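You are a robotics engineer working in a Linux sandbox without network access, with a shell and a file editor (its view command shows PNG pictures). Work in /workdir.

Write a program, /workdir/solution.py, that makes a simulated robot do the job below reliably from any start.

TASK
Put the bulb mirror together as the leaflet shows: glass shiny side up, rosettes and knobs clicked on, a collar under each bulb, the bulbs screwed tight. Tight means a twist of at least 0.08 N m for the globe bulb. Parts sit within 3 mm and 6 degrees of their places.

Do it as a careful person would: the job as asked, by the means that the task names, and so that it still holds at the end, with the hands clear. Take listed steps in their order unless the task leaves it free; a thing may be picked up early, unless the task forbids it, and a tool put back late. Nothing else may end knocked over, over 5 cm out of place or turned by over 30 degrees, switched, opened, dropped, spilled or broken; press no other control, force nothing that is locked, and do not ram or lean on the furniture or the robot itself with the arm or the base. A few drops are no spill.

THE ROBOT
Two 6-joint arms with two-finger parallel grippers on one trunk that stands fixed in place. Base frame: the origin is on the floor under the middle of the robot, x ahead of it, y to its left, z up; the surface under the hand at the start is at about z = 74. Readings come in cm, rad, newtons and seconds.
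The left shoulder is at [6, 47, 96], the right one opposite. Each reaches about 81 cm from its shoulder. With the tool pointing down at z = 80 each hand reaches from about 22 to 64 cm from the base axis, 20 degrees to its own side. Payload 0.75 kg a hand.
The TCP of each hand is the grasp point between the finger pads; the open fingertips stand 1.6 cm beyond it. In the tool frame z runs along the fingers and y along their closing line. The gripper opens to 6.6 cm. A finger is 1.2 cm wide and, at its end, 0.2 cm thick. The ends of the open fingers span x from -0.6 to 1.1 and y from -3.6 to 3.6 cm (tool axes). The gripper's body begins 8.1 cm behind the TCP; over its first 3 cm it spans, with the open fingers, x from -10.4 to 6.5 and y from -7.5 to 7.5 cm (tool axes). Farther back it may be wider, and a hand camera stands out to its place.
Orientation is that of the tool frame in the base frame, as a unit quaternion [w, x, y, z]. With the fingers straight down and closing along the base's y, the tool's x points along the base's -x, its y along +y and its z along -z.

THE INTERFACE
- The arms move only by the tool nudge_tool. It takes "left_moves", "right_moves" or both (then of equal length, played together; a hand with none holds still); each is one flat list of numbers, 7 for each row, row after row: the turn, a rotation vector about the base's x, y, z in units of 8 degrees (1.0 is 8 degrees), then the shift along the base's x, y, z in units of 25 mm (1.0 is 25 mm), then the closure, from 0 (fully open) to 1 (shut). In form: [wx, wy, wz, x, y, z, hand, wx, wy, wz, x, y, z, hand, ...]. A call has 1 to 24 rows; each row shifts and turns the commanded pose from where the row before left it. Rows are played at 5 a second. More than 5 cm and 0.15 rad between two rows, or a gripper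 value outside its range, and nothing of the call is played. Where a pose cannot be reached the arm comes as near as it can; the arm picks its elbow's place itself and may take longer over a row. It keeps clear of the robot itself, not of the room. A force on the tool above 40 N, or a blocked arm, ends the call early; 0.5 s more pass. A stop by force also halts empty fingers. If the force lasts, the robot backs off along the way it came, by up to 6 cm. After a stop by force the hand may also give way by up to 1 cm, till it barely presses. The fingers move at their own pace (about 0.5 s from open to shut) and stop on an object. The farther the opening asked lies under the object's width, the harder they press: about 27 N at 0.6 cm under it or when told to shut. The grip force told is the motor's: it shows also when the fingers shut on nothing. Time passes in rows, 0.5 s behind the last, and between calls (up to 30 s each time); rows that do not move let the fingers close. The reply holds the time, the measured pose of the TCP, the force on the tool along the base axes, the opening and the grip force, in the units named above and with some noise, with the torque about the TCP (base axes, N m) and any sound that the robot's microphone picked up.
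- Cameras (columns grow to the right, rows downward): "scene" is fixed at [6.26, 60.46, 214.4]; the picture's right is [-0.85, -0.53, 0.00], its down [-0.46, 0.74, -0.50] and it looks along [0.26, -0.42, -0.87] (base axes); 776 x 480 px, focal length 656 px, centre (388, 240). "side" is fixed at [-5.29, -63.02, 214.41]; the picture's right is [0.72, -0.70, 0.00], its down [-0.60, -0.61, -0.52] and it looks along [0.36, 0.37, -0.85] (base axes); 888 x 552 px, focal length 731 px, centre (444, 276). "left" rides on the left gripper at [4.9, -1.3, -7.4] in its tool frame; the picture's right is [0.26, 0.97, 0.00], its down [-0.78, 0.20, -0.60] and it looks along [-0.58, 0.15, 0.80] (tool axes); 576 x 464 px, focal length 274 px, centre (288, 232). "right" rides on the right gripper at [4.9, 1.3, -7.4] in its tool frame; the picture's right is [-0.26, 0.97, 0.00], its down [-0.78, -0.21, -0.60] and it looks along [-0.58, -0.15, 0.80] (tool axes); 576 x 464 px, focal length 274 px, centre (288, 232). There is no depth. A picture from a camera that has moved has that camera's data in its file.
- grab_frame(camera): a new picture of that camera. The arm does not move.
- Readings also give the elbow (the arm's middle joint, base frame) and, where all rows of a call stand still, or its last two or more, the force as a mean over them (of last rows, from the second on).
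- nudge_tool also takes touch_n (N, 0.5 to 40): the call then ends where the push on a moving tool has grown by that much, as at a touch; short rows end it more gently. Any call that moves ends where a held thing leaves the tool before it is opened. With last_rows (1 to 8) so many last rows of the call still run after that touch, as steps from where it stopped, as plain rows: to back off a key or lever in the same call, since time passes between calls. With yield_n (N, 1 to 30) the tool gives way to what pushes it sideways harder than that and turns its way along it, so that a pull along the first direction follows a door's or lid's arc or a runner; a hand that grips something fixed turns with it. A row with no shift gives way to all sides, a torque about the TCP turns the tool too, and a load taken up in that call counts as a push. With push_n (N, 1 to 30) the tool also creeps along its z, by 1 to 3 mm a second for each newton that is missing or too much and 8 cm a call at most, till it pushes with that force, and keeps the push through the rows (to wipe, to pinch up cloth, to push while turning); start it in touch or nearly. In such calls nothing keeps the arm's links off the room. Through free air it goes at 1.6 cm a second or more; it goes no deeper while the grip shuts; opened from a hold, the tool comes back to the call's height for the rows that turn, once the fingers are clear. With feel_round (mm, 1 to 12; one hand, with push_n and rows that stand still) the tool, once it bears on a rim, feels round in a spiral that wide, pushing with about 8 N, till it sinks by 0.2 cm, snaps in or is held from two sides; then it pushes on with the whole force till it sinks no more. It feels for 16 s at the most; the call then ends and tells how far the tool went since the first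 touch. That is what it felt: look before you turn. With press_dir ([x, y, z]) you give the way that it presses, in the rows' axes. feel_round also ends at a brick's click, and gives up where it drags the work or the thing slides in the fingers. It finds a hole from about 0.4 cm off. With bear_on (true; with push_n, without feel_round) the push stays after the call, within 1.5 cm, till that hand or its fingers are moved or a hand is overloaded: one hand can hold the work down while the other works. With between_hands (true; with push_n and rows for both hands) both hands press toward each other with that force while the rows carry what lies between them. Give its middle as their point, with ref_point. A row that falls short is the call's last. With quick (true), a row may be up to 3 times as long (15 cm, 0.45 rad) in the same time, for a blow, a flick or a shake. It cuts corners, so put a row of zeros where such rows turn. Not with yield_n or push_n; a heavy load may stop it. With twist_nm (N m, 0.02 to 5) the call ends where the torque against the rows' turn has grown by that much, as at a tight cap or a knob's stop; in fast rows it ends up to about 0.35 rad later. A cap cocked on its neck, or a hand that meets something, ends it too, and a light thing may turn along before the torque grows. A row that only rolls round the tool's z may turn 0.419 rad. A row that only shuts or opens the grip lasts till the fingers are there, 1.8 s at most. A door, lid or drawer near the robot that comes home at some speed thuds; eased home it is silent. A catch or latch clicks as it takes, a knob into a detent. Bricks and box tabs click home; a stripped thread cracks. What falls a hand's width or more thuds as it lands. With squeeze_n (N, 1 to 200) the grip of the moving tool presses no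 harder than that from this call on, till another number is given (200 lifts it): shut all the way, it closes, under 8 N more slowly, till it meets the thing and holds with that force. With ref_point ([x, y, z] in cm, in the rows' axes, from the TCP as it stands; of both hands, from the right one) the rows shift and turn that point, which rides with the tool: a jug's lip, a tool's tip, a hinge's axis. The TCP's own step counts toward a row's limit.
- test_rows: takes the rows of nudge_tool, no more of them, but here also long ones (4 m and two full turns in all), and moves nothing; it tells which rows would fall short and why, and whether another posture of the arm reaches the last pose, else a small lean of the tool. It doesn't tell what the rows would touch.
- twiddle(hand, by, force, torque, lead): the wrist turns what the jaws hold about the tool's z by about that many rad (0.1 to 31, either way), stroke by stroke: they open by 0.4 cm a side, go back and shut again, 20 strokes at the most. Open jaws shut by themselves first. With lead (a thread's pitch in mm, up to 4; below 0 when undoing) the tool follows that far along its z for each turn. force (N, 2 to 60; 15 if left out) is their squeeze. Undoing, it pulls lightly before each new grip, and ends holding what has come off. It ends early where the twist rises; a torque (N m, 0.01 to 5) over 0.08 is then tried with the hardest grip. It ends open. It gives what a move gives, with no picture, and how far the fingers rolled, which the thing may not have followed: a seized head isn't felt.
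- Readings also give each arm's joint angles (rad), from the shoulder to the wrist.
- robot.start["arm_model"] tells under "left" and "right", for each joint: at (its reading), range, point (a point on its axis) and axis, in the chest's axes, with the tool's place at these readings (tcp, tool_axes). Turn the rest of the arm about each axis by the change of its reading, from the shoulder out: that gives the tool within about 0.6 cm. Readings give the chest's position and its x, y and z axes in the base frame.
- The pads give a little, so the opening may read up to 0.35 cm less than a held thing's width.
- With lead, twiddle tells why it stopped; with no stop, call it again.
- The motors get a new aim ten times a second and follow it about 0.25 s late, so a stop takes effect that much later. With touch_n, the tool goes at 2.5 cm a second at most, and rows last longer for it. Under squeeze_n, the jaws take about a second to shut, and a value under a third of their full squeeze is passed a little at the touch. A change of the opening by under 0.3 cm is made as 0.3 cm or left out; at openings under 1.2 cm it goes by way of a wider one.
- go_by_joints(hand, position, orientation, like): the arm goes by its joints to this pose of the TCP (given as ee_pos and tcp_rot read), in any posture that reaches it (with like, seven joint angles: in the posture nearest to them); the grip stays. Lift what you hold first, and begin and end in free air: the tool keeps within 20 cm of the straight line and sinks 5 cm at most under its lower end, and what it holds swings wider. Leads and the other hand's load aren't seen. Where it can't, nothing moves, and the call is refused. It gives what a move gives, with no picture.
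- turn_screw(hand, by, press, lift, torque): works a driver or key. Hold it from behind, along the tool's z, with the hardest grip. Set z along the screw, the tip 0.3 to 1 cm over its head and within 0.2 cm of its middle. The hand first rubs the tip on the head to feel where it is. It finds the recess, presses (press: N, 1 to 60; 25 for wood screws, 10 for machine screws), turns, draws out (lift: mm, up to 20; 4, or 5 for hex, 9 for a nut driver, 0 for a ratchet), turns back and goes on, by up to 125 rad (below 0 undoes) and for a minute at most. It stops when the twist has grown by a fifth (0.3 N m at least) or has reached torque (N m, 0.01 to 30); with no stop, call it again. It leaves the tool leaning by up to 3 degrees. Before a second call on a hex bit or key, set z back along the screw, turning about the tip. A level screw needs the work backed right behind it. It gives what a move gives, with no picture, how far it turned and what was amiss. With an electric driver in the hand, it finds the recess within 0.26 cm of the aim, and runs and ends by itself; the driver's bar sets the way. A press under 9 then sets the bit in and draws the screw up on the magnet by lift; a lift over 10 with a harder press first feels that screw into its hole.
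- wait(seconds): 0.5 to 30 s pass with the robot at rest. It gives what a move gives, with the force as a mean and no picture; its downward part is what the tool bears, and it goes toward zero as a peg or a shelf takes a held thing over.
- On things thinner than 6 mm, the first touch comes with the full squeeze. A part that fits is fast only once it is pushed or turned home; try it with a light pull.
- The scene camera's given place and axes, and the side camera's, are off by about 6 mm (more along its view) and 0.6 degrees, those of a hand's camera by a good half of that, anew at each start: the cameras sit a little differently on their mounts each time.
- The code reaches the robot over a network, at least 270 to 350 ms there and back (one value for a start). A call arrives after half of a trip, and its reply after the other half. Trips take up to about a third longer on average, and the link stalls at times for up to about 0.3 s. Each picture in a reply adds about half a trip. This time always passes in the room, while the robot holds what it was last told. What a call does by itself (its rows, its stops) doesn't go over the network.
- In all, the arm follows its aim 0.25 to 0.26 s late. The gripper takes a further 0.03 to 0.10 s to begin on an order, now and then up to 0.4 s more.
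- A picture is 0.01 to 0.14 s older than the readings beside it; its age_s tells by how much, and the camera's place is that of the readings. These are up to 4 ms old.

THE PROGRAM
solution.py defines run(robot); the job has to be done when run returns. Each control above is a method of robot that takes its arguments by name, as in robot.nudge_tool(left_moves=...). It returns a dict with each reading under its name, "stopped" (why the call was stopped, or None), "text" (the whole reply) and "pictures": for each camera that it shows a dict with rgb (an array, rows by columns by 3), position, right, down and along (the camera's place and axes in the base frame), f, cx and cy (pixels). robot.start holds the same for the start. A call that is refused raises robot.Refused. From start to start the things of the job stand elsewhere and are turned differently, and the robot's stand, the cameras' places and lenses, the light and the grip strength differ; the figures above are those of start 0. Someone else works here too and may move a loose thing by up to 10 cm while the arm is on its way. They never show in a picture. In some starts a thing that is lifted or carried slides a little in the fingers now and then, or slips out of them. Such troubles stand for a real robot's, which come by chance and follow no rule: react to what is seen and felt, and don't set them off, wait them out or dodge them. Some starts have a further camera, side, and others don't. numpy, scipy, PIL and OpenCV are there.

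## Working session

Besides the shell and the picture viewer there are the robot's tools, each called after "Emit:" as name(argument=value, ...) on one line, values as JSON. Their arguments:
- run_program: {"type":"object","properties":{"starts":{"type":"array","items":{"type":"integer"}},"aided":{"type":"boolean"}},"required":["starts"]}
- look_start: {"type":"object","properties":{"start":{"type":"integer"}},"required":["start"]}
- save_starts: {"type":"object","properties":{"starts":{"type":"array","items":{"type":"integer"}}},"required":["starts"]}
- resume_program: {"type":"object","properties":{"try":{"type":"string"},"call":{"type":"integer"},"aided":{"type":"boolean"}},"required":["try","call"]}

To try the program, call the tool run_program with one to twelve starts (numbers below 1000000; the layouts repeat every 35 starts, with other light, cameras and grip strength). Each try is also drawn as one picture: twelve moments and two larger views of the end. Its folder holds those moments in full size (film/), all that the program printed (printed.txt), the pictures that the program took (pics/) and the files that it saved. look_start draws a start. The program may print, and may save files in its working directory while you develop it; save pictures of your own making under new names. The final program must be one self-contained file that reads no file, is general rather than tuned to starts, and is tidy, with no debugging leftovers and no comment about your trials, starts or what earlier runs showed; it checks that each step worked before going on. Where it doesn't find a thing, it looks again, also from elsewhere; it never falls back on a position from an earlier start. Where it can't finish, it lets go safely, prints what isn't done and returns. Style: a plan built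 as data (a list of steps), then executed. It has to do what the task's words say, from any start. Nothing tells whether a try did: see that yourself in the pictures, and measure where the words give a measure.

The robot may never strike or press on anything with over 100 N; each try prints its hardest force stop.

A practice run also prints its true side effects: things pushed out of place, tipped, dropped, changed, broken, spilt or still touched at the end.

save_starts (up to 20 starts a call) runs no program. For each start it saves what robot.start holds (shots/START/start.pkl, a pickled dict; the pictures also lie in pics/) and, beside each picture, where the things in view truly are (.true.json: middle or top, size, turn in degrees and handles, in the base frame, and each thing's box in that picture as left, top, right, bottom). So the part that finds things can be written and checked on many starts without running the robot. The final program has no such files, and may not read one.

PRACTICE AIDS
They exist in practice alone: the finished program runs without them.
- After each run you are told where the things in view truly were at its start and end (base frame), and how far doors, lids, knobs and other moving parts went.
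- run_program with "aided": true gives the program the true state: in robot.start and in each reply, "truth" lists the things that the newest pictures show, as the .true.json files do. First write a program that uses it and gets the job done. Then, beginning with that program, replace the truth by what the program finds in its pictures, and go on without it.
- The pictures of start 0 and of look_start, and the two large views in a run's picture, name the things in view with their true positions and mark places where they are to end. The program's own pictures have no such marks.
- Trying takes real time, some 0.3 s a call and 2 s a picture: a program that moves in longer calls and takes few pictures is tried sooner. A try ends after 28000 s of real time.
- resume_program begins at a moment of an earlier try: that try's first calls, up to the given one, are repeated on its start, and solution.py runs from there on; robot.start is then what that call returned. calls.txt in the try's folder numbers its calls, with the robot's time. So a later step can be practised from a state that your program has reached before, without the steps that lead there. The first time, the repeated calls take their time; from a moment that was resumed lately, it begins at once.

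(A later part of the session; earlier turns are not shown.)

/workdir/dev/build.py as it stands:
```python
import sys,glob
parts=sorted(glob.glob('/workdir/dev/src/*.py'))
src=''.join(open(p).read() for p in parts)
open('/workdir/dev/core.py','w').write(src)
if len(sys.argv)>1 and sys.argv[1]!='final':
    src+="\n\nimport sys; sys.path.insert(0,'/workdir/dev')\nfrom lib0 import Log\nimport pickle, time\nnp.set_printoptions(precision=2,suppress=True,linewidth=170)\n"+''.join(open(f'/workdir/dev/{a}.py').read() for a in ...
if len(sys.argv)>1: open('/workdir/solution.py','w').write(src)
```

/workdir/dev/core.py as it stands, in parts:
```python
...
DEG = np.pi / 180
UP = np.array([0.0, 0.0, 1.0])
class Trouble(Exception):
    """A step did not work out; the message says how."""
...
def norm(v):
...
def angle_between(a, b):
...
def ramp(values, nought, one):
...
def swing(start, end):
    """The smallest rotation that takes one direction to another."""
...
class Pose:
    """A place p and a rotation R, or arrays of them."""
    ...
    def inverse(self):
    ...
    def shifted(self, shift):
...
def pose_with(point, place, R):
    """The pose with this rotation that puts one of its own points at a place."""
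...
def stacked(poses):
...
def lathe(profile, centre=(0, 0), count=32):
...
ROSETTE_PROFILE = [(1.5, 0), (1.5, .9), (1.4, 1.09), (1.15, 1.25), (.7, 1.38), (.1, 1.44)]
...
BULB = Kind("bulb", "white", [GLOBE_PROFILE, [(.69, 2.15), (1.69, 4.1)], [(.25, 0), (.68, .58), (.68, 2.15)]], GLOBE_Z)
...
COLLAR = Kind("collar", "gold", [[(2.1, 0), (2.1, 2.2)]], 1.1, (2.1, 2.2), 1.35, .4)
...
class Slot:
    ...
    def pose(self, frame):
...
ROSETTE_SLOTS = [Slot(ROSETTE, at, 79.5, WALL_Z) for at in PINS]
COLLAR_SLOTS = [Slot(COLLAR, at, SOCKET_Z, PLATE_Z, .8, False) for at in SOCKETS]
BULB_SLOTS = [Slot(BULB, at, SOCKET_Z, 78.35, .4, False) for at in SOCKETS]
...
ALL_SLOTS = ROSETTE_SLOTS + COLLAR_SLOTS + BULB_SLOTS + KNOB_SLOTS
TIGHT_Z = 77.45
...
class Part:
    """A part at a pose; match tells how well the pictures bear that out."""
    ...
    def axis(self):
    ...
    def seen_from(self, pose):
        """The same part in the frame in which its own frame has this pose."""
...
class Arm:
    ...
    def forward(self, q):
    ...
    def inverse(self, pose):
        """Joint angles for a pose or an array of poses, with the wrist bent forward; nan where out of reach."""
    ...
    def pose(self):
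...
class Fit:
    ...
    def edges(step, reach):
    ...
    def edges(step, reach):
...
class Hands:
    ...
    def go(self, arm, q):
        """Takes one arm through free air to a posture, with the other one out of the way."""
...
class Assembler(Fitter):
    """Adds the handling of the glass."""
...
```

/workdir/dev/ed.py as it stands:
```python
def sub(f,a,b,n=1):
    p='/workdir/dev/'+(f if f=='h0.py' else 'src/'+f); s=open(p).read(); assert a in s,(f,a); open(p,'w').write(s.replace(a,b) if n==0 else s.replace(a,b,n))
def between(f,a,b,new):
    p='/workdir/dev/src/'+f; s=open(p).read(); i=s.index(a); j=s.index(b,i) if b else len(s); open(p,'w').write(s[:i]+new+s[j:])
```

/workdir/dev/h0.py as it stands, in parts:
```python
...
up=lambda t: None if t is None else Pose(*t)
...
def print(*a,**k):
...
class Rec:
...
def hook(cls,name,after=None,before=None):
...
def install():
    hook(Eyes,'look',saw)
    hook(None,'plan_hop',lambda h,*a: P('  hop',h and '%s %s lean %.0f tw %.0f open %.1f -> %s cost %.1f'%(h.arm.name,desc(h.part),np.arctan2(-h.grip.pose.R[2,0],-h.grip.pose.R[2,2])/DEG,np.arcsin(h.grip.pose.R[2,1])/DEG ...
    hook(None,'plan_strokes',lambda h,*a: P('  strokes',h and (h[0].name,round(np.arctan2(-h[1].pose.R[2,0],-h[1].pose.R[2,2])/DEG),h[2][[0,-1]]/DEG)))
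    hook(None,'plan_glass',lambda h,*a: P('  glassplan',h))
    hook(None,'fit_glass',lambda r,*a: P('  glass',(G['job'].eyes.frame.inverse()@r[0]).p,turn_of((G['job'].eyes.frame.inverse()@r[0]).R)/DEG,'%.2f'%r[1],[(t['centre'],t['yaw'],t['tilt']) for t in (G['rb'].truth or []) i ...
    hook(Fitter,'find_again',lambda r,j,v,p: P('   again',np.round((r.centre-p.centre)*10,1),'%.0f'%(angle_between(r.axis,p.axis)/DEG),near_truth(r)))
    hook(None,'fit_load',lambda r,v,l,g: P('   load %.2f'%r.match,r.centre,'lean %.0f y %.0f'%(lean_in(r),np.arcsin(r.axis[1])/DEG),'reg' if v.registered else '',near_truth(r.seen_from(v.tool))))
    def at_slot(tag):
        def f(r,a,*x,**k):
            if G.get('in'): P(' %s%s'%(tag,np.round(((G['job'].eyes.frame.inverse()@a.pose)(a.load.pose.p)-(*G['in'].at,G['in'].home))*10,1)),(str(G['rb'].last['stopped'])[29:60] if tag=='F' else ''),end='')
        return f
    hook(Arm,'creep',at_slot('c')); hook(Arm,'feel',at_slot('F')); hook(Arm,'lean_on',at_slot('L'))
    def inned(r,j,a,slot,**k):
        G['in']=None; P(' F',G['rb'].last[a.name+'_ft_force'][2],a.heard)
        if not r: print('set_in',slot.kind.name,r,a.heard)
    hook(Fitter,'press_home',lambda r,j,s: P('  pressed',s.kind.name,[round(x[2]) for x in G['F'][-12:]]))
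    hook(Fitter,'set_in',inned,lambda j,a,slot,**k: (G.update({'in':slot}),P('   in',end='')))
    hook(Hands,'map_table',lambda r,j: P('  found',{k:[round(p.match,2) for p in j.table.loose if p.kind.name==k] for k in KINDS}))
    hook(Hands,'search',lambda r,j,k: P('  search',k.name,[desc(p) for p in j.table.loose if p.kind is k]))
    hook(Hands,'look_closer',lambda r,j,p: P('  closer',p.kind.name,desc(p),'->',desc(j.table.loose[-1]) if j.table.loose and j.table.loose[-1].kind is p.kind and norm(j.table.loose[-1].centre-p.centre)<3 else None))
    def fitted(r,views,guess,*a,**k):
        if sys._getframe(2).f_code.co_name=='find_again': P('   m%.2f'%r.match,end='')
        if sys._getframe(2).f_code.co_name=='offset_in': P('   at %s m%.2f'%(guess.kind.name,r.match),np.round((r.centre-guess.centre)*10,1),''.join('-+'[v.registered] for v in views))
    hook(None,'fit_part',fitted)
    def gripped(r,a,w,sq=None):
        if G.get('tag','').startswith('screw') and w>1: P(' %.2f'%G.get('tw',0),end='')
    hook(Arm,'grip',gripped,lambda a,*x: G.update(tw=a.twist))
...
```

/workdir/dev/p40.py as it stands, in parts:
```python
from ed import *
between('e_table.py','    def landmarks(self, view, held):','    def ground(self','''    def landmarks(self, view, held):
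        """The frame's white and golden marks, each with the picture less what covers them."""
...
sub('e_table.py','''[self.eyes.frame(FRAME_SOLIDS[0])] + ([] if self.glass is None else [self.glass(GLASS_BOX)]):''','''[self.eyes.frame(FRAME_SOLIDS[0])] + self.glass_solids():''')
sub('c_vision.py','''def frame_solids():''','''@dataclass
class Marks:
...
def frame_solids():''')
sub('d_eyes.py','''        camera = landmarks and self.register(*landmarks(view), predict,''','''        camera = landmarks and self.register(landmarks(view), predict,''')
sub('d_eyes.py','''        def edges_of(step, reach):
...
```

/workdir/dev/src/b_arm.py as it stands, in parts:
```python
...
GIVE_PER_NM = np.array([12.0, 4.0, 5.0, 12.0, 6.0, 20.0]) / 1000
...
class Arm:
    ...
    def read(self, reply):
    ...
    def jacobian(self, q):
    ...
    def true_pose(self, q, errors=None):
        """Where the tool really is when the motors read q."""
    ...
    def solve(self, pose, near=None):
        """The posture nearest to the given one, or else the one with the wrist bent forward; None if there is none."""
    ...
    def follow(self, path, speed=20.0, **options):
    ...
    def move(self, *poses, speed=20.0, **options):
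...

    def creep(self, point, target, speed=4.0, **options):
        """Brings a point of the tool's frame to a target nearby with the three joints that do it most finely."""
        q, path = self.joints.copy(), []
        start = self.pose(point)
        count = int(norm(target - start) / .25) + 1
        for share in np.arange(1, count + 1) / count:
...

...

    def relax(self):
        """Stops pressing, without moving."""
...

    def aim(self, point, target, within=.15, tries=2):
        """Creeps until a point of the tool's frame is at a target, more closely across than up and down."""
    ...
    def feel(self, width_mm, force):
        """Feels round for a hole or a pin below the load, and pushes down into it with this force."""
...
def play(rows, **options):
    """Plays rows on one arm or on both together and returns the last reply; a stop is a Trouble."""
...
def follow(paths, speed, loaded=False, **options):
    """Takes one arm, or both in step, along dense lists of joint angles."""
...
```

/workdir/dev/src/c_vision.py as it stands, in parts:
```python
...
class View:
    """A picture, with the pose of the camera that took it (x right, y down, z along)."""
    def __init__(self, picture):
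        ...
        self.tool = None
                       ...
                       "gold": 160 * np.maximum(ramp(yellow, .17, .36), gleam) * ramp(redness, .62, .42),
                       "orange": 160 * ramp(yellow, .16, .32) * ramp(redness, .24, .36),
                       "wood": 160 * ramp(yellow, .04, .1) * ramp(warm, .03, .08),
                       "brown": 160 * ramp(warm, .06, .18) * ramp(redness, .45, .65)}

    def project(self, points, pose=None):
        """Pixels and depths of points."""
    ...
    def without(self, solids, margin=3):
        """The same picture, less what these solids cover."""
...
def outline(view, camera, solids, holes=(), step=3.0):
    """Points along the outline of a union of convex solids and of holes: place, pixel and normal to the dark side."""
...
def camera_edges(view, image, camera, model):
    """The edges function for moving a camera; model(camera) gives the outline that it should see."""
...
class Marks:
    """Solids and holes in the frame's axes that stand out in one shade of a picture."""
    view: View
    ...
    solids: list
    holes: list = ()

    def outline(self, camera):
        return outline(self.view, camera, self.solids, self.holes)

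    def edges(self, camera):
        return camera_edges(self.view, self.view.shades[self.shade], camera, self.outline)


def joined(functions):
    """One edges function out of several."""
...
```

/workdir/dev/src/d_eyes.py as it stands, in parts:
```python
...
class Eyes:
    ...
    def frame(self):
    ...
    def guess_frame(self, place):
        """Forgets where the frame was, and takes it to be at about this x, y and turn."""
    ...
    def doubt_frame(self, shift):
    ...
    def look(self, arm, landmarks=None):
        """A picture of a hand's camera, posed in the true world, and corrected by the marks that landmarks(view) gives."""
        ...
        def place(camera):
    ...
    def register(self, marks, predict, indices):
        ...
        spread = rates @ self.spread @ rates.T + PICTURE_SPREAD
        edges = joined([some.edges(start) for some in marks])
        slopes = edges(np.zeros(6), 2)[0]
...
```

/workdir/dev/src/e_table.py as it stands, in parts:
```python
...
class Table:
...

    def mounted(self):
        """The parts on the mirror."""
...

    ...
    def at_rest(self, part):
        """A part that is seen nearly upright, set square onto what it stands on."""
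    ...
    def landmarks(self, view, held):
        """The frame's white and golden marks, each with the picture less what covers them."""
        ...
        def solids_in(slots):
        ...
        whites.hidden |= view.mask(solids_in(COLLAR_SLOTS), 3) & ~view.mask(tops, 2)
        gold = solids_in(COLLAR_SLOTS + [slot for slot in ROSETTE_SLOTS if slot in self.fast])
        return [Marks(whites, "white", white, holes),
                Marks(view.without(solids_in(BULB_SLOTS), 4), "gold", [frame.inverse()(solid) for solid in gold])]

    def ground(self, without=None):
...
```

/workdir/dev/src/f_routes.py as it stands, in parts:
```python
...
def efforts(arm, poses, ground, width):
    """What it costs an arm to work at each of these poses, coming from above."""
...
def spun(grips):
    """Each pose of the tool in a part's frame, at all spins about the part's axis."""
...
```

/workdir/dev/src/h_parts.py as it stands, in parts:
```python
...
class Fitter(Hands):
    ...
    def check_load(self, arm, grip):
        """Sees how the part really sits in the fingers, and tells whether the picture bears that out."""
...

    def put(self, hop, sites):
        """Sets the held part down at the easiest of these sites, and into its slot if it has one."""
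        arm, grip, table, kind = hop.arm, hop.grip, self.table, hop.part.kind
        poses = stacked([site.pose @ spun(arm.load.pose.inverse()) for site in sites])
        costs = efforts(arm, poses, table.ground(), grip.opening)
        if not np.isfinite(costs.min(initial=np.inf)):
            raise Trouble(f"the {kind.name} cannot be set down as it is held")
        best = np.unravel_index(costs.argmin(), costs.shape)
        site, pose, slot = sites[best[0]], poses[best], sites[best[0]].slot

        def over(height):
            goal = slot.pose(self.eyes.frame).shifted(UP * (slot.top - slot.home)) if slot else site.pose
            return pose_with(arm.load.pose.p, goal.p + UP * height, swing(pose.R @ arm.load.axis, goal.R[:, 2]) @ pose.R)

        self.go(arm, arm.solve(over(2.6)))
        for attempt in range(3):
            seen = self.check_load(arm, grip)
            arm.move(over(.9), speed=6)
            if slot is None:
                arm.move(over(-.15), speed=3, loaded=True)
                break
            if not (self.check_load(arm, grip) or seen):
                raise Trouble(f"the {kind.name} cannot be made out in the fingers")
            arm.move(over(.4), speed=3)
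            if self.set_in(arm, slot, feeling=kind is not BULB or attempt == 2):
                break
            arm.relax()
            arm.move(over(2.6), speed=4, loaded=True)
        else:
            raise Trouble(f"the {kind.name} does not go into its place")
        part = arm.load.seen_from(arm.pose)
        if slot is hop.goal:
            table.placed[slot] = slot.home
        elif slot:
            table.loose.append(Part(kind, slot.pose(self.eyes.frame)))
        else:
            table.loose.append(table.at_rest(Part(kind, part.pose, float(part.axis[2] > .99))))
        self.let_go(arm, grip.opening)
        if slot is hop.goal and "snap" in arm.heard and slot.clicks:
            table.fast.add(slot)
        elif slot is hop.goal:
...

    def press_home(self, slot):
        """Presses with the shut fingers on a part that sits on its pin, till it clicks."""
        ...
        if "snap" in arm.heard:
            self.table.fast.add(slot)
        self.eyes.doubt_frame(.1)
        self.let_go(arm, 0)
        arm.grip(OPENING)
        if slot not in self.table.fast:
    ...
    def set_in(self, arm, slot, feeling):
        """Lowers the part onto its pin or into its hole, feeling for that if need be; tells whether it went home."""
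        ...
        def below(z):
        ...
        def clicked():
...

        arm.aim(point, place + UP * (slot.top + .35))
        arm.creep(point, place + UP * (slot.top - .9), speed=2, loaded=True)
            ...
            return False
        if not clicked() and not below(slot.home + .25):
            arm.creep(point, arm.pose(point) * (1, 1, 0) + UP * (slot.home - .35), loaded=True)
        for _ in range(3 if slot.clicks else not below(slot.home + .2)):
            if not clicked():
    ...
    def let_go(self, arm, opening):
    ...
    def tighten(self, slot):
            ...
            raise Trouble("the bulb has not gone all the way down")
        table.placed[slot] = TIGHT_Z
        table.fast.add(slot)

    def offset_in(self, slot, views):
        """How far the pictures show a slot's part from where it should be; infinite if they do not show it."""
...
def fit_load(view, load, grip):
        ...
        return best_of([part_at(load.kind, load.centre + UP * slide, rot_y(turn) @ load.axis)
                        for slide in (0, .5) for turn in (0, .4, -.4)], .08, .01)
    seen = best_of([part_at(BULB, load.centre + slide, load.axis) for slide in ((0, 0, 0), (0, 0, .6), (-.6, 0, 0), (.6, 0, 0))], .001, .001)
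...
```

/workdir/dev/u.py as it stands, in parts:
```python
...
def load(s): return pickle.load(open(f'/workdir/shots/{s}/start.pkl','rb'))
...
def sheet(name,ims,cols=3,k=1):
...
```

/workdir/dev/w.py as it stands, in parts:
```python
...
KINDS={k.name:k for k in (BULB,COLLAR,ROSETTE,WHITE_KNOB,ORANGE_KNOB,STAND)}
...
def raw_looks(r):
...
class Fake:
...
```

```bash
cd /workdir/dev; python3 build.py >/dev/null; cat >> w.py <<'E'
def restore(job,S):
    T=job.table; up=lambda t: None if t is None else Pose(*t)
    job.eyes.state=S['state'].copy(); job.eyes.spread=S['spread'].astype(float); job.eyes.spread=(job.eyes.spread+job.eyes.spread.T)/2+np.eye(45)*1e-9; T.loose=[Part(KINDS[n],up(p),m) for n,p,m in S['loose']]
    T.placed={ALL_SLOTS[i]:z for i,z in S['placed'].items()}; T.fast={ALL_SLOTS[i] for i in S.get('fast',[])}; T.loose_glass=up(S['glass']); T.rack=up(S['rack']); T.glass_seated=S.get('seated',bool(S['placed']))
    for a,(c,b,cl,ast,q,w,l) in zip(job.arms,S['arms']):
        a.command,a.bias,a.closure,a.astray,a.joints,a.width=c,b,cl,ast,q,w; a.errors=job.eyes.state[job.eyes.slots[a.name]]; a.load=l and Part(KINDS[l[0]],up(l[1]))
def relook(job,L,shift=(0,0,0),doubt=0):
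    restore(job,L['S']); arm=job.arms[L['arm']=='right']; E=job.eyes; E.state[:3]+=shift; E.doubt_frame(doubt)
    P=arm.forward(arm.joints)@E.mounts[arm.name]; c=L['centre']
    E.grab=lambda name: View(dict(rgb=cv2.imdecode(L['jpg'],1),f=L['f'],cx=c[0]+.5,cy=c[1]+.5,position=P.p,right=P.R[:,0],down=P.R[:,1],along=P.R[:,2]))
    v=job.look(arm); v.n=L['n']; v.arm=L['arm']; v.frame=E.frame; return v,arm
def short(k): return k.replace('the ','').replace(' at ','').replace('screw tight','T').replace('set ','').replace('.0','').replace(' 14.8)','L').replace(' -14.8)','R').replace(' 10.1)','L').replace(' -10.1)','R')[:16]
def marks_image(job,v,arm):
    im=v.rgb.copy(); M=job.table.landmarks(v,[arm.load.seen_from(v.tool)] if arm.load else [])
    for m,col in zip(M,((255,0,0),(0,255,0))):
        for p in m.outline(job.eyes.frame.inverse()@v.pose)[1]: cv2.circle(im,tuple((p*8).round().astype(int)),8,col,-1,cv2.LINE_AA,3)
    cv2.putText(im,'%d %s %s'%(v.n,v.arm[0],'+' if v.registered else '-'),(5,22),0,.7,(255,0,0),2); return im
E
cat > q22.py <<'E'
from w import *
import time,core
r=sys.argv[1]; sg=float(sys.argv[2]); job=Assembler(Fake(r)); rng=np.random.default_rng(0); s={}; t0=time.time(); n=0
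for L in raw_looks(r):
    if L['n']<130 or len(sys.argv)>3 and L['n']>int(sys.argv[3]): continue
    A=L['S']['arms'][L['arm']=='right']; restore(job,L['S']); arm=job.arms[L['arm']=='right']; u,v,z=job.eyes.frame.inverse()(arm.pose.p)
    if abs(u)>17 or abs(v)>19: continue
    res=[]
    for k in range(2):
        v,arm=relook(job,L,rng.normal(size=3)*(sg,sg,sg/15),sg); res.append((v.registered,(job.eyes.frame.inverse()@v.tool).p)); n+=1
    d=norm(res[0][1]-res[1][1])*10
    s.setdefault(short(L['tag']),[]).append(('%d'%round(d) if d<2.5 else '[%d:%.0f]'%(L['n'],d)) if res[0][0] and res[1][0] else ('(%d%s)'%(L['n'],'half' if res[0][0] or res[1][0] else '')))
print(r,' | '.join(k+' '+''.join(x) for k,x in s.items()),'%.2f s'%((time.time()-t0)/n))
E
python3 q22.py 30_50 .25 & python3 q22.py 30_48 .25; wait
```

```text
30_48 rosette(12.6,L 00 | click on rosette 0 | rosette(12.6,R 00000 | rosette(-7.6,L 00 | rosette(-7.6,R 00 | collar(11,L (241)000(258)0 | collar(11,R (280)(282)(289) | collar(2.5,L (300half)(302)(310)(319half)(322half)(326)000000000 | collar(2.5,R 000 | collar(-6,L 0(398)(406) | collar(-6,R (417)(419)(426) | check collars (430)0(435)0 | bulb(11,L (459)(461)(471)00(480)0 | T bulb(11,L (489)0 | bulb(11,R (550half)(552)(560) | T bulb(11,R (562half)0 | bulb(2.5,L (623)(625)(632) | T bulb(2.5,L (635)(687) | bulb(2.5,R 0(699)(705) | T bulb(2.5,R (707)0 | bulb(-6,L (790)(792)(801) | T bulb(-6,L (804)(856) | bulb(-6,R (886)(888)(894) | T bulb(-6,R (897)(948) | white knob(-12,  (958)(960)(971) | click on white k (974) | orange knob(-12, 00 0.17 s
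30_50 rosette(12.6,R 01(146)00 | rosette(-7.6,L 00 | rosette(-7.6,R 00 | collar(11,L (210)02(225)(227)0 | collar(11,R 00(255) | collar(2.5,L (266)000(283)0 | collar(2.5,R 0(303)(310half) | collar(-6,L (319)(327)(333)(335)(337)(345) | collar(-6,R (355)(357)(364) | check collars (367)0(372)(374) | bulb(11,L (399)(401)0(414)(416)(418)(424) | T bulb(11,L (426)0 | bulb(11,R 01(496) | T bulb(11,R (498)(550half)(558)(561)(565)(567)(570)(572)(575)(580)(582)(585)(587)(590)(592)(595)(597half)(600)(602)(604)(680) | bulb(2.5,L (691half)0(701)(707)00(717) | T bulb(2.5,L (719)(783) | bulb(2.5,R 0(796half)(805) | T bulb(2.5,R (807)(858) | bulb(-6,L 00(897)(902)(904)(906)(912) | T bulb(-6,L (914)(969) | bulb(-6,R 00(1007) | T bulb(-6,R (1009)(1060) | white knob(-12,  (1070)(1072)(1081) | click on white k (1083) | orange knob(-12, (1103)(1105)(1114) | click on orange  (1116) 0.18 s
```

```bash
cd /workdir/dev; cat > q23.py <<'E'
from w import *
import core
r=sys.argv[1]; ns=eval(sys.argv[2]); job=Assembler(Fake(r)); ims=[]
old=core.fit_pose
def fp(edges,*a,**k):
    f=old(edges,*a,**k); print('  fit %.2f %d'%(f.share,f.count),end=''); return f
core.fit_pose=fp
for L in raw_looks(r):
    if L['n'] in ns:
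        print(L['n'],end=''); v,arm=relook(job,L,(0,0,0),.1); ims.append(marks_image(job,v,arm))
        for m in job.table.landmarks(v,[arm.load.seen_from(v.tool)] if arm.load else []):
            _,o,st=m.edges(job.eyes.frame.inverse()@v.pose)(np.zeros(6),3); print('  %s n%d strong %d near %d mean %.1f'%(m.shade,len(o),(st>12).sum(),((st>12)&(abs(o)<1)).sum(),np.median(o[st>12]) if len(o) else 0),end='')
        print()
sheet('a',ims,3,.8)
E
python3 q23.py 30_50 '(337,416,418,426,565,902,914,1070,1103)'
```

```text
337  fit 0.45 37  white n7 strong 7 near 6 mean -0.0  gold n79 strong 72 near 12 mean -2.5
416  fit 0.45 70  white n87 strong 87 near 30 mean 0.4  gold n73 strong 73 near 14 mean -2.2
418  fit 0.60 108  white n119 strong 119 near 52 mean 0.1  gold n67 strong 67 near 27 mean -1.3
426  fit 0.50 51  white n5 strong 5 near 0 mean 1.6  gold n95 strong 69 near 9 mean 0.6
565  fit 0.47 112  white n85 strong 29 near 7 mean 0.1  gold n176 strong 85 near 16 mean 0.9
902  fit 0.45 133  white n127 strong 75 near 20 mean 1.0  gold n192 strong 169 near 36 mean -1.2
914  fit 0.57 115  white n87 strong 73 near 57 mean 0.5  gold n115 strong 95 near 24 mean -1.4
1070  fit 0.45 128  white n52 strong 50 near 16 mean -0.1  gold n240 strong 213 near 74 mean -1.4
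1103  fit 0.59 19  white n5 strong 3 near 3 mean 0.5  gold n37 strong 29 near 0 mean -3.3
```

View /workdir/v/a.png

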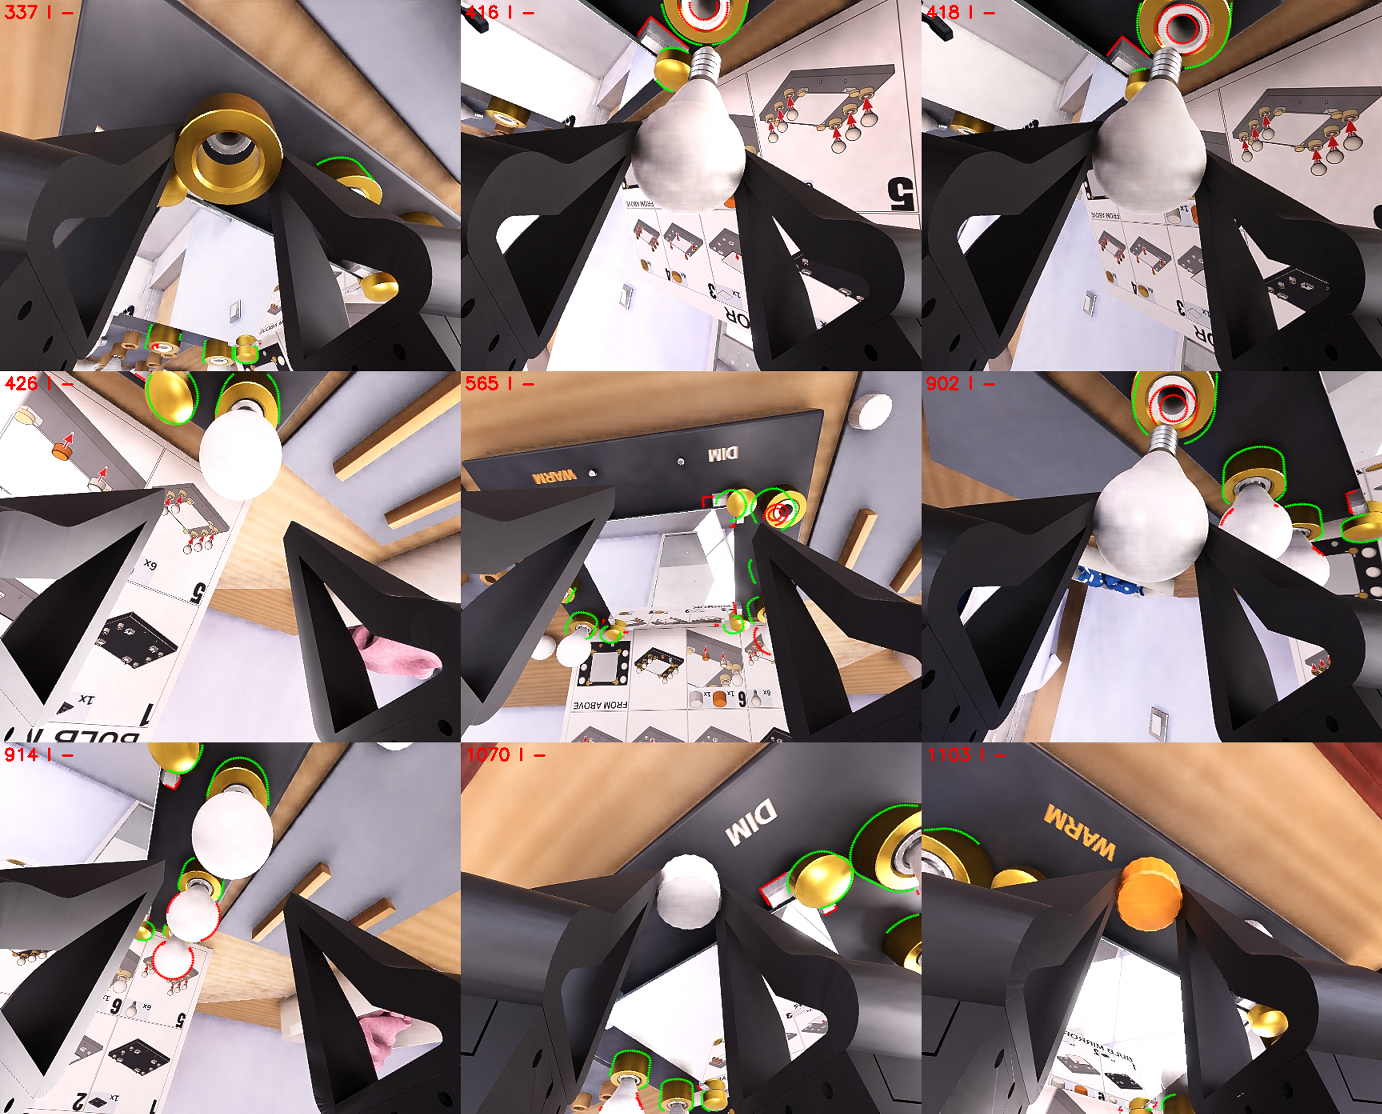

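```bash
cd /workdir/dev; cat > p41.py <<'E'
from ed import *
sub('c_vision.py','''    """Solids and holes in the frame's axes that stand out in one shade of a picture."""''','''    """Solids and holes in the frame's axes that stand out in one shade of a picture, and how loosely they sit."""''')
sub('c_vision.py','''    holes: list = ()
''','''    holes: list = ()
    play: float = 0.0
''')
sub('c_vision.py','''    def edges(self, camera):
        return camera_edges(self.view, self.view.shades[self.shade], camera, self.outline)
''','''    def edges(self, camera, step, reach):
        rates, offsets, strength = camera_edges(self.view, self.view.shades[self.shade], camera, self.outline)(step, reach)
        loose = np.hypot(1, self.play * np.linalg.norm(rates[:, :3], axis=1))
        return rates / loose[:, None], offsets / loose, strength
''')
sub('d_eyes.py','''joined([some.edges(start) for some in marks])''','''joined([partial(some.edges, start) for some in marks])''')
sub('c_vision.py','''                       "orange": 160''','''                       "orange": 160''')
sub('c_vision.py','''ramp(redness, .45, .65)}
''','''ramp(redness, .45, .65)}
        self.shades["brass"] = self.shades["gold"] * green / 160
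''')
sub('e_table.py','''        gold = solids_in(COLLAR_SLOTS + [slot for slot in ROSETTE_SLOTS if slot in self.fast])
        return [Marks(whites, "white", white, holes),
                Marks(view.without(solids_in(BULB_SLOTS), 4), "gold", [frame.inverse()(solid) for solid in gold])]
''','''        faces = [lathe(ROSETTE_PROFILE[1:]) + (*slot.at, slot.home) for slot in ROSETTE_SLOTS if slot in self.fast] \\
            + [COLLAR.rim + (*slot.at, slot.home) for slot in COLLAR_SLOTS if slot in self.placed]
        return [Marks(whites, "white", white, holes), Marks(view.without(solids_in(BULB_SLOTS), 4), "brass", faces, play=.07)]
''')
E
PYTHONPATH=. python3 p41.py; python3 build.py >/dev/null; sed -i 's/m.edges(job.eyes.frame.inverse()@v.pose)(np.zeros(6),3)/m.edges(job.eyes.frame.inverse()@v.pose,np.zeros(6),3)/' q23.py; python3 q23.py 30_50 '(337,416,418,426,565,902,914,1070,1103)'; python3 q22.py 30_50 .25 & python3 q22.py 30_48 .25; wait
```

```text
337  fit 0.50 29  white n7 strong 7 near 6 mean -0.0  brass n49 strong 38 near 21 mean -0.3
416  fit 0.70 103  white n83 strong 82 near 44 mean -0.9  brass n68 strong 68 near 55 mean -0.7
418  fit 0.83 144  white n119 strong 118 near 87 mean -0.5  brass n61 strong 61 near 59 mean -0.6
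426  fit 0.97 104  white n5 strong 5 near 5 mean -0.2  brass n102 strong 99 near 99 mean 0.1
565  fit 0.85 170  white n89 strong 86 near 81 mean -0.0  brass n136 strong 135 near 106 mean -0.4
902  fit 0.81 207  white n142 strong 142 near 118 mean -0.4  brass n146 strong 144 near 116 mean -0.3
914  fit 0.84 158  white n88 strong 75 near 67 mean 0.3  brass n103 strong 101 near 91 mean -0.0
1070  fit 0.83 162  white n51 strong 51 near 51 mean -0.1  brass n147 strong 132 near 111 mean -0.3
1103  white n5 strong 3 near 3 mean 0.5  brass n0 strong 0 near 0 mean 0.0
30_48 rosette(12.6,L 00 | click on rosette 0 | rosette(12.6,R 00000 | rosette(-7.6,L 00 | rosette(-7.6,R 00 | collar(11,L 0000(258)0 | collar(11,R (280)(282)0 | collar(2.5,L 0(302)(310)000000000000 | collar(2.5,R 000 | collar(-6,L 000 | collar(-6,R 0(419)0 | check collars 0000 | bulb(11,L 0000000 | T bulb(11,L (489half)0 | bulb(11,R 000 | T bulb(11,R 00 | bulb(2.5,L 000 | T bulb(2.5,L 00 | bulb(2.5,R 000 | T bulb(2.5,R 00 | bulb(-6,L 000 | T bulb(-6,L 00 | bulb(-6,R 010 | T bulb(-6,R 00 | white knob(-12,  000 | click on white k (974) | orange knob(-12, 00 0.17 s
30_50 rosette(12.6,R 01(146)00 | rosette(-7.6,L 00 | rosette(-7.6,R 00 | collar(11,L 001(225)(227)0 | collar(11,R 000 | collar(2.5,L 000000 | collar(2.5,R 000 | collar(-6,L (319)000(337)0 | collar(-6,R (355)10 | check collars 0000 | bulb(11,L 0000010 | T bulb(11,L 00 | bulb(11,R 00(496) | T bulb(11,R (498)00000000(580)(582)(585)(587)(590)(592)000010 | bulb(2.5,L 0000000 | T bulb(2.5,L 00 | bulb(2.5,R 000 | T bulb(2.5,R 00 | bulb(-6,L 0000000 | T bulb(-6,L 00 | bulb(-6,R 000 | T bulb(-6,R 00 | white knob(-12,  000 | click on white k 0 | orange knob(-12, (1103)(1105)(1114) | click on orange  (1116) 0.17 s
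```

```bash
cd /workdir/dev; cat > q24.py <<'E'
from w import *
import time
rng=np.random.default_rng(1)
for r,ns in (('30_47',(975,978)),('30_50',(367,372,374,597,600)),('30_48',(430,435))):
    job=Assembler(Fake(r))
    for L in raw_looks(r):
        if L['n'] not in ns: continue
        v,_=relook(job,L); ref=(job.eyes.frame.inverse()@v.tool).p; out=[]; t0=time.time()
        L['S']['state']=job.eyes.state.copy()
        for sg in (.7,.7,.7,2,2,2,2,2,2):
            sh=rng.normal(size=3)*(sg,sg,min(sg/15,2*DEG)); v2,_=relook(job,L,sh,sg if sg<1 else 0) if sg<1 else (None,None)
            if sg>1:
                restore(job,L['S']); job.eyes.guess_frame(job.eyes.state[:3]+sh); L2=dict(L,S=dict(L['S'],state=job.eyes.state.copy(),spread=job.eyes.spread.copy())); v2,_=relook(job,L2)
            out.append('%s%.0f'%('-+'[v2.registered],norm((job.eyes.frame.inverse()@v2.tool).p-ref)*10))
        print(r,L['n'],v.registered,out,'%.1f s'%((time.time()-t0)/9))
E
python3 q24.py; python3 q22.py 30_47 .3 972 & python3 q22.py 30_44 .3; wait
```

```text
30_47 975 True ['+0', '+1', '+0', '+0', '-14', '+0', '+1', '-23', '-65'] 0.2 s
30_47 978 True ['+0', '+0', '+0', '-35', '-22', '+0', '+0', '-21', '-24'] 0.2 s
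30_50 367 True ['+0', '+0', '+0', '+0', '+0', '+0', '+0', '+0', '+0'] 0.2 s
30_50 372 True ['+1', '+0', '+0', '+0', '+1', '+1', '+1', '+0', '+0'] 0.3 s
30_50 374 True ['+0', '+0', '+0', '+0', '+0', '+0', '+0', '+0', '+0'] 0.3 s
30_50 597 True ['+0', '+0', '+0', '+0', '+0', '+0', '+0', '+0', '+0'] 0.2 s
30_50 600 True ['+0', '+0', '+0', '+0', '-40', '-21', '+0', '+0', '+0'] 0.2 s
30_48 430 True ['+0', '+1', '+0', '+1', '+0', '+0', '+0', '+0', '+0'] 0.2 s
30_48 435 True ['+0', '+0', '+0', '+0', '+0', '+0', '+0', '+0', '+0'] 0.2 s
30_44 seat glass 00 | rosette(12.6,L 00 | rosette(12.6,R 00 | rosette(-7.6,L 00 | rosette(-7.6,R 00000000000000000000000000000000000000000 0.24 s
30_47 rosette(12.6,R 00100 | rosette(-7.6,L 00 | rosette(-7.6,R 01 | collar(11,L 000000 | collar(11,R 0(246half)0 | collar(2.5,L (264)00000 | collar(2.5,R 000 | collar(-6,L 000(335)(337)0 | collar(-6,R (355)(357)0 | check collars 0000 | bulb(11,L (393)(395)00000 | T bulb(11,L (420)1 | bulb(11,R 010 | T bulb(11,R (493)0 | bulb(2.5,L (555)(557)00000 | T bulb(2.5,L 00 | bulb(2.5,R 000 | T bulb(2.5,R 00 | bulb(-6,L (758)(760)(766) | T bulb(-6,L 00 | bulb(-6,R 001 | T bulb(-6,R 00 | white knob(-12,  000 0.18 s
```

```bash
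cd /workdir/dev; sed -n '/def recover/,$p' src/i_glass.py; cat > p42.py <<'E'
from ed import *
between('b_arm.py','    def creep(self, point','    def relax(self):','''    def point_rates(self, point, q):
        """How a point of the tool's frame moves with each joint."""
        rates = self.jacobian(q)
        return rates[:3] + np.cross(rates[3:].T, self.true_pose(q).R @ point).T

    def creep(self, point, target, speed=4.0, **options):
        """Brings a point of the tool's frame to a target nearby with the three joints that do it most finely."""
        q, path = self.joints.copy(), []
        start = self.pose(point)
        count = int(norm(target - start) / .25) + 1
        for share in np.arange(1, count + 1) / count:
            q[:3] += np.linalg.solve(self.point_rates(point, q)[:, :3], start + (target - start) * share - self.true_pose(q)(point))
            path.append(q.copy())
        return self.follow(path, speed, **options)

    def hover(self, point, place, gap):
        """Creeps until a point of the tool's frame is about a gap over a place, to which a dip will take it."""
        for _ in range(3):
            rate, off = self.point_rates(point, self.joints)[:, 1], self.pose(point) - place
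            if norm(off - rate * off[2] / rate[2]) < .13 and abs(off[2] - gap) < .35:
                break
            self.creep(point, place + rate * gap / rate[2])

    def dip(self, point, z):
        """Lowers a point of the tool's frame with the shoulder alone, so that it does not slide where it is stopped."""
        turn = (z - self.pose(point)[2]) / self.point_rates(point, self.joints)[2, 1]
        return self.follow([self.joints + np.eye(6)[1] * turn * share for share in (.25, .5, .75, 1)], 2.5, loaded=True)

    def lean_on(self, point, force):
        """Adds this much force (N) at a point of the tool's frame to what the tool presses with."""
        change = GIVE_PER_NM * (self.point_rates(point, self.joints).T @ force) / 100
        rows = self.rows([self.command + change * share for share in (.5, 1)])
        self.command = self.command + change
        return play({self: rows})

''')
between('h_parts.py','    def put(self, hop, sites):','    def press_home(self','''    def put(self, hop, sites):
        """Sets the held part down at the easiest of these sites, and into its slot if it has one."""
        arm, grip, table, kind = hop.arm, hop.grip, self.table, hop.part.kind
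        for attempt in range(4):
            site, over = self.carry(arm, grip, sites)
            slot, seen = site.slot, self.check_load(arm, grip)
            arm.move(over(.9), speed=6)
            if slot is None:
                arm.move(over(-.15), speed=3, loaded=True)
                break
            if not (self.check_load(arm, grip) or seen):
                raise Trouble(f"the {kind.name} cannot be made out in the fingers")
            arm.move(over(.4), speed=3)
            if self.set_in(arm, slot, feeling=kind is not BULB or attempt > 1) and self.sits_in(arm, slot, grip):
                break
            arm.relax()
            arm.move(over(2.6), speed=4, loaded=True)
            self.check_load(arm, grip)
        else:
            raise Trouble(f"the {kind.name} does not go into its place")
        part = arm.load.seen_from(arm.pose)
        if slot is hop.goal:
            table.placed[slot] = slot.home + .25 * slot.clicks
        elif slot:
            table.loose.append(Part(kind, slot.pose(self.eyes.frame)))
        else:
            table.loose.append(table.at_rest(Part(kind, part.pose, float(part.axis[2] > .99))))
        self.let_go(arm, grip.opening)
        if slot is hop.goal and slot.clicks and "snap" in arm.heard:
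            table.make_fast(slot)
        elif slot is hop.goal:
            self.confirm(slot, [self.look(arm)])

    def carry(self, arm, grip, sites):
        """Takes the held part over the easiest of these sites; gives that, and the tool's pose for a height over it."""
        poses = stacked([site.pose @ spun(arm.load.pose.inverse()) for site in sites])
        costs = efforts(arm, poses, self.table.ground(), grip.opening)
        if not np.isfinite(costs.min(initial=np.inf)):
            raise Trouble(f"the {arm.load.kind.name} cannot be set down as it is held")
        best = np.unravel_index(costs.argmin(), costs.shape)
        site, R, slot = sites[best[0]], poses[best].R, sites[best[0]].slot

        def over(height):
            goal = slot.pose(self.eyes.frame).shifted(UP * (slot.top - slot.home)) if slot else site.pose
            return pose_with(arm.load.pose.p, goal.p + UP * height, swing(R @ arm.load.axis, goal.R[:, 2]) @ R)

        self.go(arm, arm.solve(over(2.6)))
        return site, over

    def sits_in(self, arm, slot, grip):
        """Whether the held part may be let go: it has clicked, or the picture does not show it askew or beside its place."""
        if slot.kind is COLLAR or slot.clicks and "snap" in arm.heard:
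            return True
        arm.relax()
        if not self.check_load(arm, grip):
            return True
        part = arm.load.seen_from(arm.pose)
        return norm((part.pose.p - slot.pose(self.eyes.frame).p)[:2]) < .45 and angle_between(part.axis, UP) < 12 * DEG

    def confirm(self, slot, views):
        """Makes sure that the pictures show a slot's part at its place; if not, it counts as missing again."""
        if self.offset_in(slot, views) > (1.0 if slot.kind is BULB else .5):
            del self.table.placed[slot]
            raise Trouble(f"the {slot.kind.name} is not at its place")

''')
sub('h_parts.py','''            self.table.fast.add(slot)
        self.eyes.doubt_frame(.1)''','''            self.table.make_fast(slot)
        self.eyes.doubt_frame(.1)''')
sub('h_parts.py','''        table.placed[slot] = TIGHT_Z
        table.fast.add(slot)
''','''        table.make_fast(slot)
''')
sub('h_parts.py','''        self.eyes.doubt_frame(.1)
        self.let_go(arm, grip.opening)
        if self.offset_in''','''        self.eyes.doubt_frame(.2)
        self.let_go(arm, grip.opening)
        if self.offset_in''')
sub('e_table.py','''    def mounted(self):''','''    def make_fast(self, slot):
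        self.placed[slot] = TIGHT_Z if slot.kind is BULB else slot.home
        self.fast.add(slot)

    def mounted(self):''')
between('h_parts.py','''        arm.aim(point, place + UP * (slot.top + .35))''','''        if not clicked() and not below(slot.home + .25):''','''        arm.hover(point, place + UP * (slot.top - .15), .55)
        arm.dip(point, slot.top - .6)
        if not below(slot.top - .3) and (not feeling or not below(slot.top + .15)):
            arm.dip(point, slot.top - .6)
        self.eyes.doubt_frame(.15)
        if feeling and not clicked() and not below(slot.top - .3):
            arm.feel(4, 10 if slot.clicks else 4)
            self.eyes.doubt_frame(.2)
        if not clicked() and (not below(slot.top - .3) or norm((arm.pose(point) - place)[:2]) > .65):
            return False
''')
sub('h_parts.py','''        for _ in range(3 if slot.clicks else''','''        for _ in range(4 if slot.clicks else''')
sub('h_parts.py','for slide in (0, .5) for turn','for slide in (0, .5, -.5) for turn')
s=open('h0.py').read()
s=s.replace("hook(Arm,'lean_on',at_slot('L'))","hook(Arm,'lean_on',at_slot('L')); hook(Arm,'dip',at_slot('d')); hook(Fitter,'sits_in',lambda r,*a: r or print('sits_in no'))")
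open('h0.py','w').write(s)
E
PYTHONPATH=. python3 p42.py; sed -n '/^def plan_way/,/^def /p' src/f_routes.py
```

```text
    def recover(self, slot):
        """After a trouble: frees the hands, then looks again for the frame and for what has been lost."""
        put_aside = self.free_hands()
        if self.table.floor is None:
            return
        self.follow_frame()
        if slot and slot not in self.table.placed and not put_aside:
            self.search(slot.kind)

    def stand_clear(self):
        self.free_hands()
        for arm in self.arms:
            self.park(arm)

    def free_hands(self):
        """A glass that is still held is first lowered onto what is under it."""
        arm = self.left
        if self.table.rack is not None and self.table.glass is None and arm.closure == 1 and .1 < arm.width < 1.5:
            arm.grip(0, 7)
            arm.move(arm.pose.shifted(UP * (WALL_Z + 1.5 - arm.pose(TIP)[2])), speed=3, loaded=True)
        return super().free_hands()

    def locate_glass(self):
        """Sees just where the glass lies, and looks for it on its rack and on the frame if it has gone."""
        table, views = self.table, self.look_round(LEFT_LOOKS[2:4])
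        pose, share = fit_glass(views, [table.glass], (.3, .3, .05, .003, .003, .02)) if table.glass else (None, 0)
        table.loose_glass = pose if share > .5 else None
        if table.glass is None:
            self.spot_glass(views + self.look_round(LEFT_LOOKS[:2] + RIM_LOOKS[:3]))
        if table.glass is None:
            views, middle = self.look_round(FRAME_LOOKS), self.eyes.frame(GLASS_HOME.p)[:2]
            pose, share = fit_glass(views, find_glass(views, middle - 19, middle + 19, WALL_Z + .3), (.4, .4, .4, .03, .03, .03))
            table.loose_glass = pose if share > .5 else None
        if table.glass is None:
            raise Trouble("the glass is not to be seen")

    def lay_glass(self):
        arm, table = self.left, self.table
        self.locate_glass()
        if table.has_glass_on_frame():
            return
        plan = plan_glass(arm, table)
        if plan is None:
            raise Trouble("the glass is out of reach")
        swung, roll, over_rack, over_frame = plan
        arm.grip(GLASS_OPENING, 200)
        self.go(arm, over_rack)
        if abs(arm.joints - over_rack).max() > .3:
            arm.jump(over_rack)
        pose, share = fit_glass([self.look(arm)], [table.glass], (.2, .2, .03, .002, .002, .01))
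        if share < .35:
            raise Trouble("the glass is not where it was")
        self.raise_glass(arm, raising_poses(table.glass, swung, roll))
        arm.sweep(over_frame, speed=12)
        self.lower_glass(arm, swung, roll)

    def raise_glass(self, arm, poses):
        arm.move(poses[1], speed=8)
        arm.move(poses[2], speed=3)
        arm.closure = 1
        arm.move(poses[3], speed=1, squeeze_n=12)
        arm.grip(0, 12)
        arm.move(*poses[4:-1], speed=5, loaded=True)
        arm.grip(0, 200)
        if not .1 < arm.width < .9:
            raise Trouble("the fingers did not catch the glass")
        arm.move(poses[-1], speed=5)
        self.table.loose_glass = None

    def lower_glass(self, arm, swung, roll):
        """Half way down, the opening of the fingers tells how deep the glass sits in them."""
        frame = self.eyes.frame
        above, *poses = lowering_poses(frame, swung, roll)
        arm.move(above, poses[0].shifted(UP * 1.6), speed=4)
        arm.aim(TIP, poses[0](TIP) + UP * 1.2, within=.12)
        arm.move(poses[0], speed=2, loaded=True)
        arm.grip(0, 7)
        arm.move(*poses[1:3], speed=4)
        arm.move(*poses[3:7], speed=4)
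        bites = np.array([.3, 2.0])
        bite = np.interp(arm.width + .03, wedge_opening(bites, swung, LOWERING_TILTS[6]), bites)
        above, *poses = lowering_poses(frame, swung, roll, bite)
        arm.move(*poses[7:-1], speed=4, loaded=True)
        arm.closure = 1 - GLASS_OPENING / OPENING
        arm.move(poses[-1], speed=1.5, squeeze_n=200, loaded=True)
        self.table.loose_glass = frame @ GLASS_HOME
        self.eyes.doubt_frame(.15)
        low = arm.pose.shifted(UP * (PLATE_Z + .2 - arm.pose(finger_points(arm.width))[:, 2].min()))
        arm.move(low, speed=2)
        arm.move(low.shifted(-frame.R[:, 0] * 2.0), speed=2)
        arm.move(arm.pose.shifted(UP * 2.5 + frame.R[:, 0] * .2), arm.pose.shifted(UP * 12 + frame.R[:, 0] * 2), speed=10)
        self.park(arm)

    def seat_glass(self):
        """Looks whether the glass lies down between its walls, and pushes in any edge that does not."""
        for _ in range(5):
            views = self.look_round(FRAME_LOOKS)
            home = self.eyes.frame @ GLASS_HOME
            guesses = [home.shifted((x, y, z)) for x, y, z in ((0, 0, 0), (.4, 0, .2), (-.4, 0, .2), (0, .4, .2), (0, -.4, .2))]
            self.table.loose_glass, share = fit_glass(views, guesses + [self.table.glass], (.4, .4, .25, .02, .02, .03))
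            if share < .45:
                self.table.loose_glass = None
                raise Trouble("the glass is not on the frame")
            corners = (home.inverse() @ self.table.glass)(np.array(CORNERS) @ np.eye(2, 3) * GLASS_HALF)
            if corners[:, 2].max() < .2 and abs(corners[:, :2]).max() < GLASS_HALF + .3:
                self.table.glass_seated = True
                return
            corner, axis = np.unravel_index(abs(corners[:, :2]).argmax(), (4, 2))
            outward = np.eye(3)[axis] * CORNERS[corner][axis]
            beside = np.eye(3)[1 - axis] * corners[corner, 1 - axis] * .45
            self.push_edge(home(outward * GLASS_HALF + beside), home.R @ outward, abs(corners[corner, axis]) - GLASS_HALF)
        raise Trouble("the glass does not settle into its seats")

    def push_edge(self, edge, outward, excess):
        """With the shut fingers, pushes the edge of the glass in to where it belongs."""
        poses = pose_with(TIP, edge * (1, 1, 0) + UP * (PLATE_Z + .7), DOWNWARD)
        points = poses(finger_points(0))
        reach = np.where(points[..., 2] < WALL_Z + .7, (edge - points) @ outward, -np.inf).max(1)
        ends = poses.shifted((reach - .2)[:, None] * outward)
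        starts = ends.shifted(outward * (excess + 1.0))
        arm, best = self.easiest(starts, 0, 3 * reach)
        arm.closure = 1
        self.go(arm, arm.solve(starts[best].shifted(UP * 4)))
        arm.move(starts[best], speed=4)
        arm.move(ends[best], speed=1.5, loaded=True)
        arm.aim(TIP, ends[best](TIP), within=.12, tries=1)
        self.eyes.doubt_frame(.1)
        arm.move(starts[best], starts[best].shifted(UP * 4), speed=5)
        arm.grip(OPENING)
def plan_way(arm, goal, ground, load=()):
    """Joint angles along the lowest way to a posture that keeps the hand, and points that it carries, clear."""
    points = np.vstack([finger_points(arm.width), HAND_BODY, *load])

    def rising(q, height):
        pose = arm.true_pose(q)
        ends = [pose.shifted(UP * min(height, 3)), pose.shifted(UP * height - pose.R[:, 2] * max(height - 3, 0) / 2)]
        first = arm.line(pose, ends[0], q)
        second = first and arm.line(*ends, first[-1])
        return second and [q] + first + second

    heights = (0, 3, 6, 9, 13, 18)
    rises = [{height: rising(q, height) for height in heights} for q in (arm.joints, goal)]
    best = (-np.inf, None)
    for up, down in sorted(itertools.product(heights, heights), key=lambda pair: sum(pair) + max(pair) / 4):
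        if rises[0][up] and rises[1][down]:
            path = rises[0][up][:-1] + blend(rises[0][up][-1], rises[1][down][-1]) + rises[1][down][-2::-1]
            poses = stacked([arm.true_pose(q) for q in path])
            room = ground.room(poses(points)).min(1)
            wanted = np.min([room[end] + .35 * np.linalg.norm(poses.p - poses.p[end], axis=1) - .55 for end in (0, -1)], axis=0)
            spare = (room - np.minimum(wanted, 2.2)).min()
            if spare >= 0:
                return path
            best = max(best, (spare, path), key=lambda entry: entry[0])
    if best[0] < -1.2:
        raise Trouble(f"the {arm.name} arm finds no clear way")
    return best[1]


def plan_look(arm, ground, target, distance, azimuth, lean=0.0, roll=0.0):
```

```bash
cd /workdir/dev; echo '{"*":{"tries":3,"last":18}}' > cfg.json; python3 build.py h0; python3 lint.py core.py
```

```text
undefined []
unused ['run', 'on_level']
long [450, 1071, 1087, 1160, 1235, 1446, 1909, 1959, 2179, 2184] lines 2456
```

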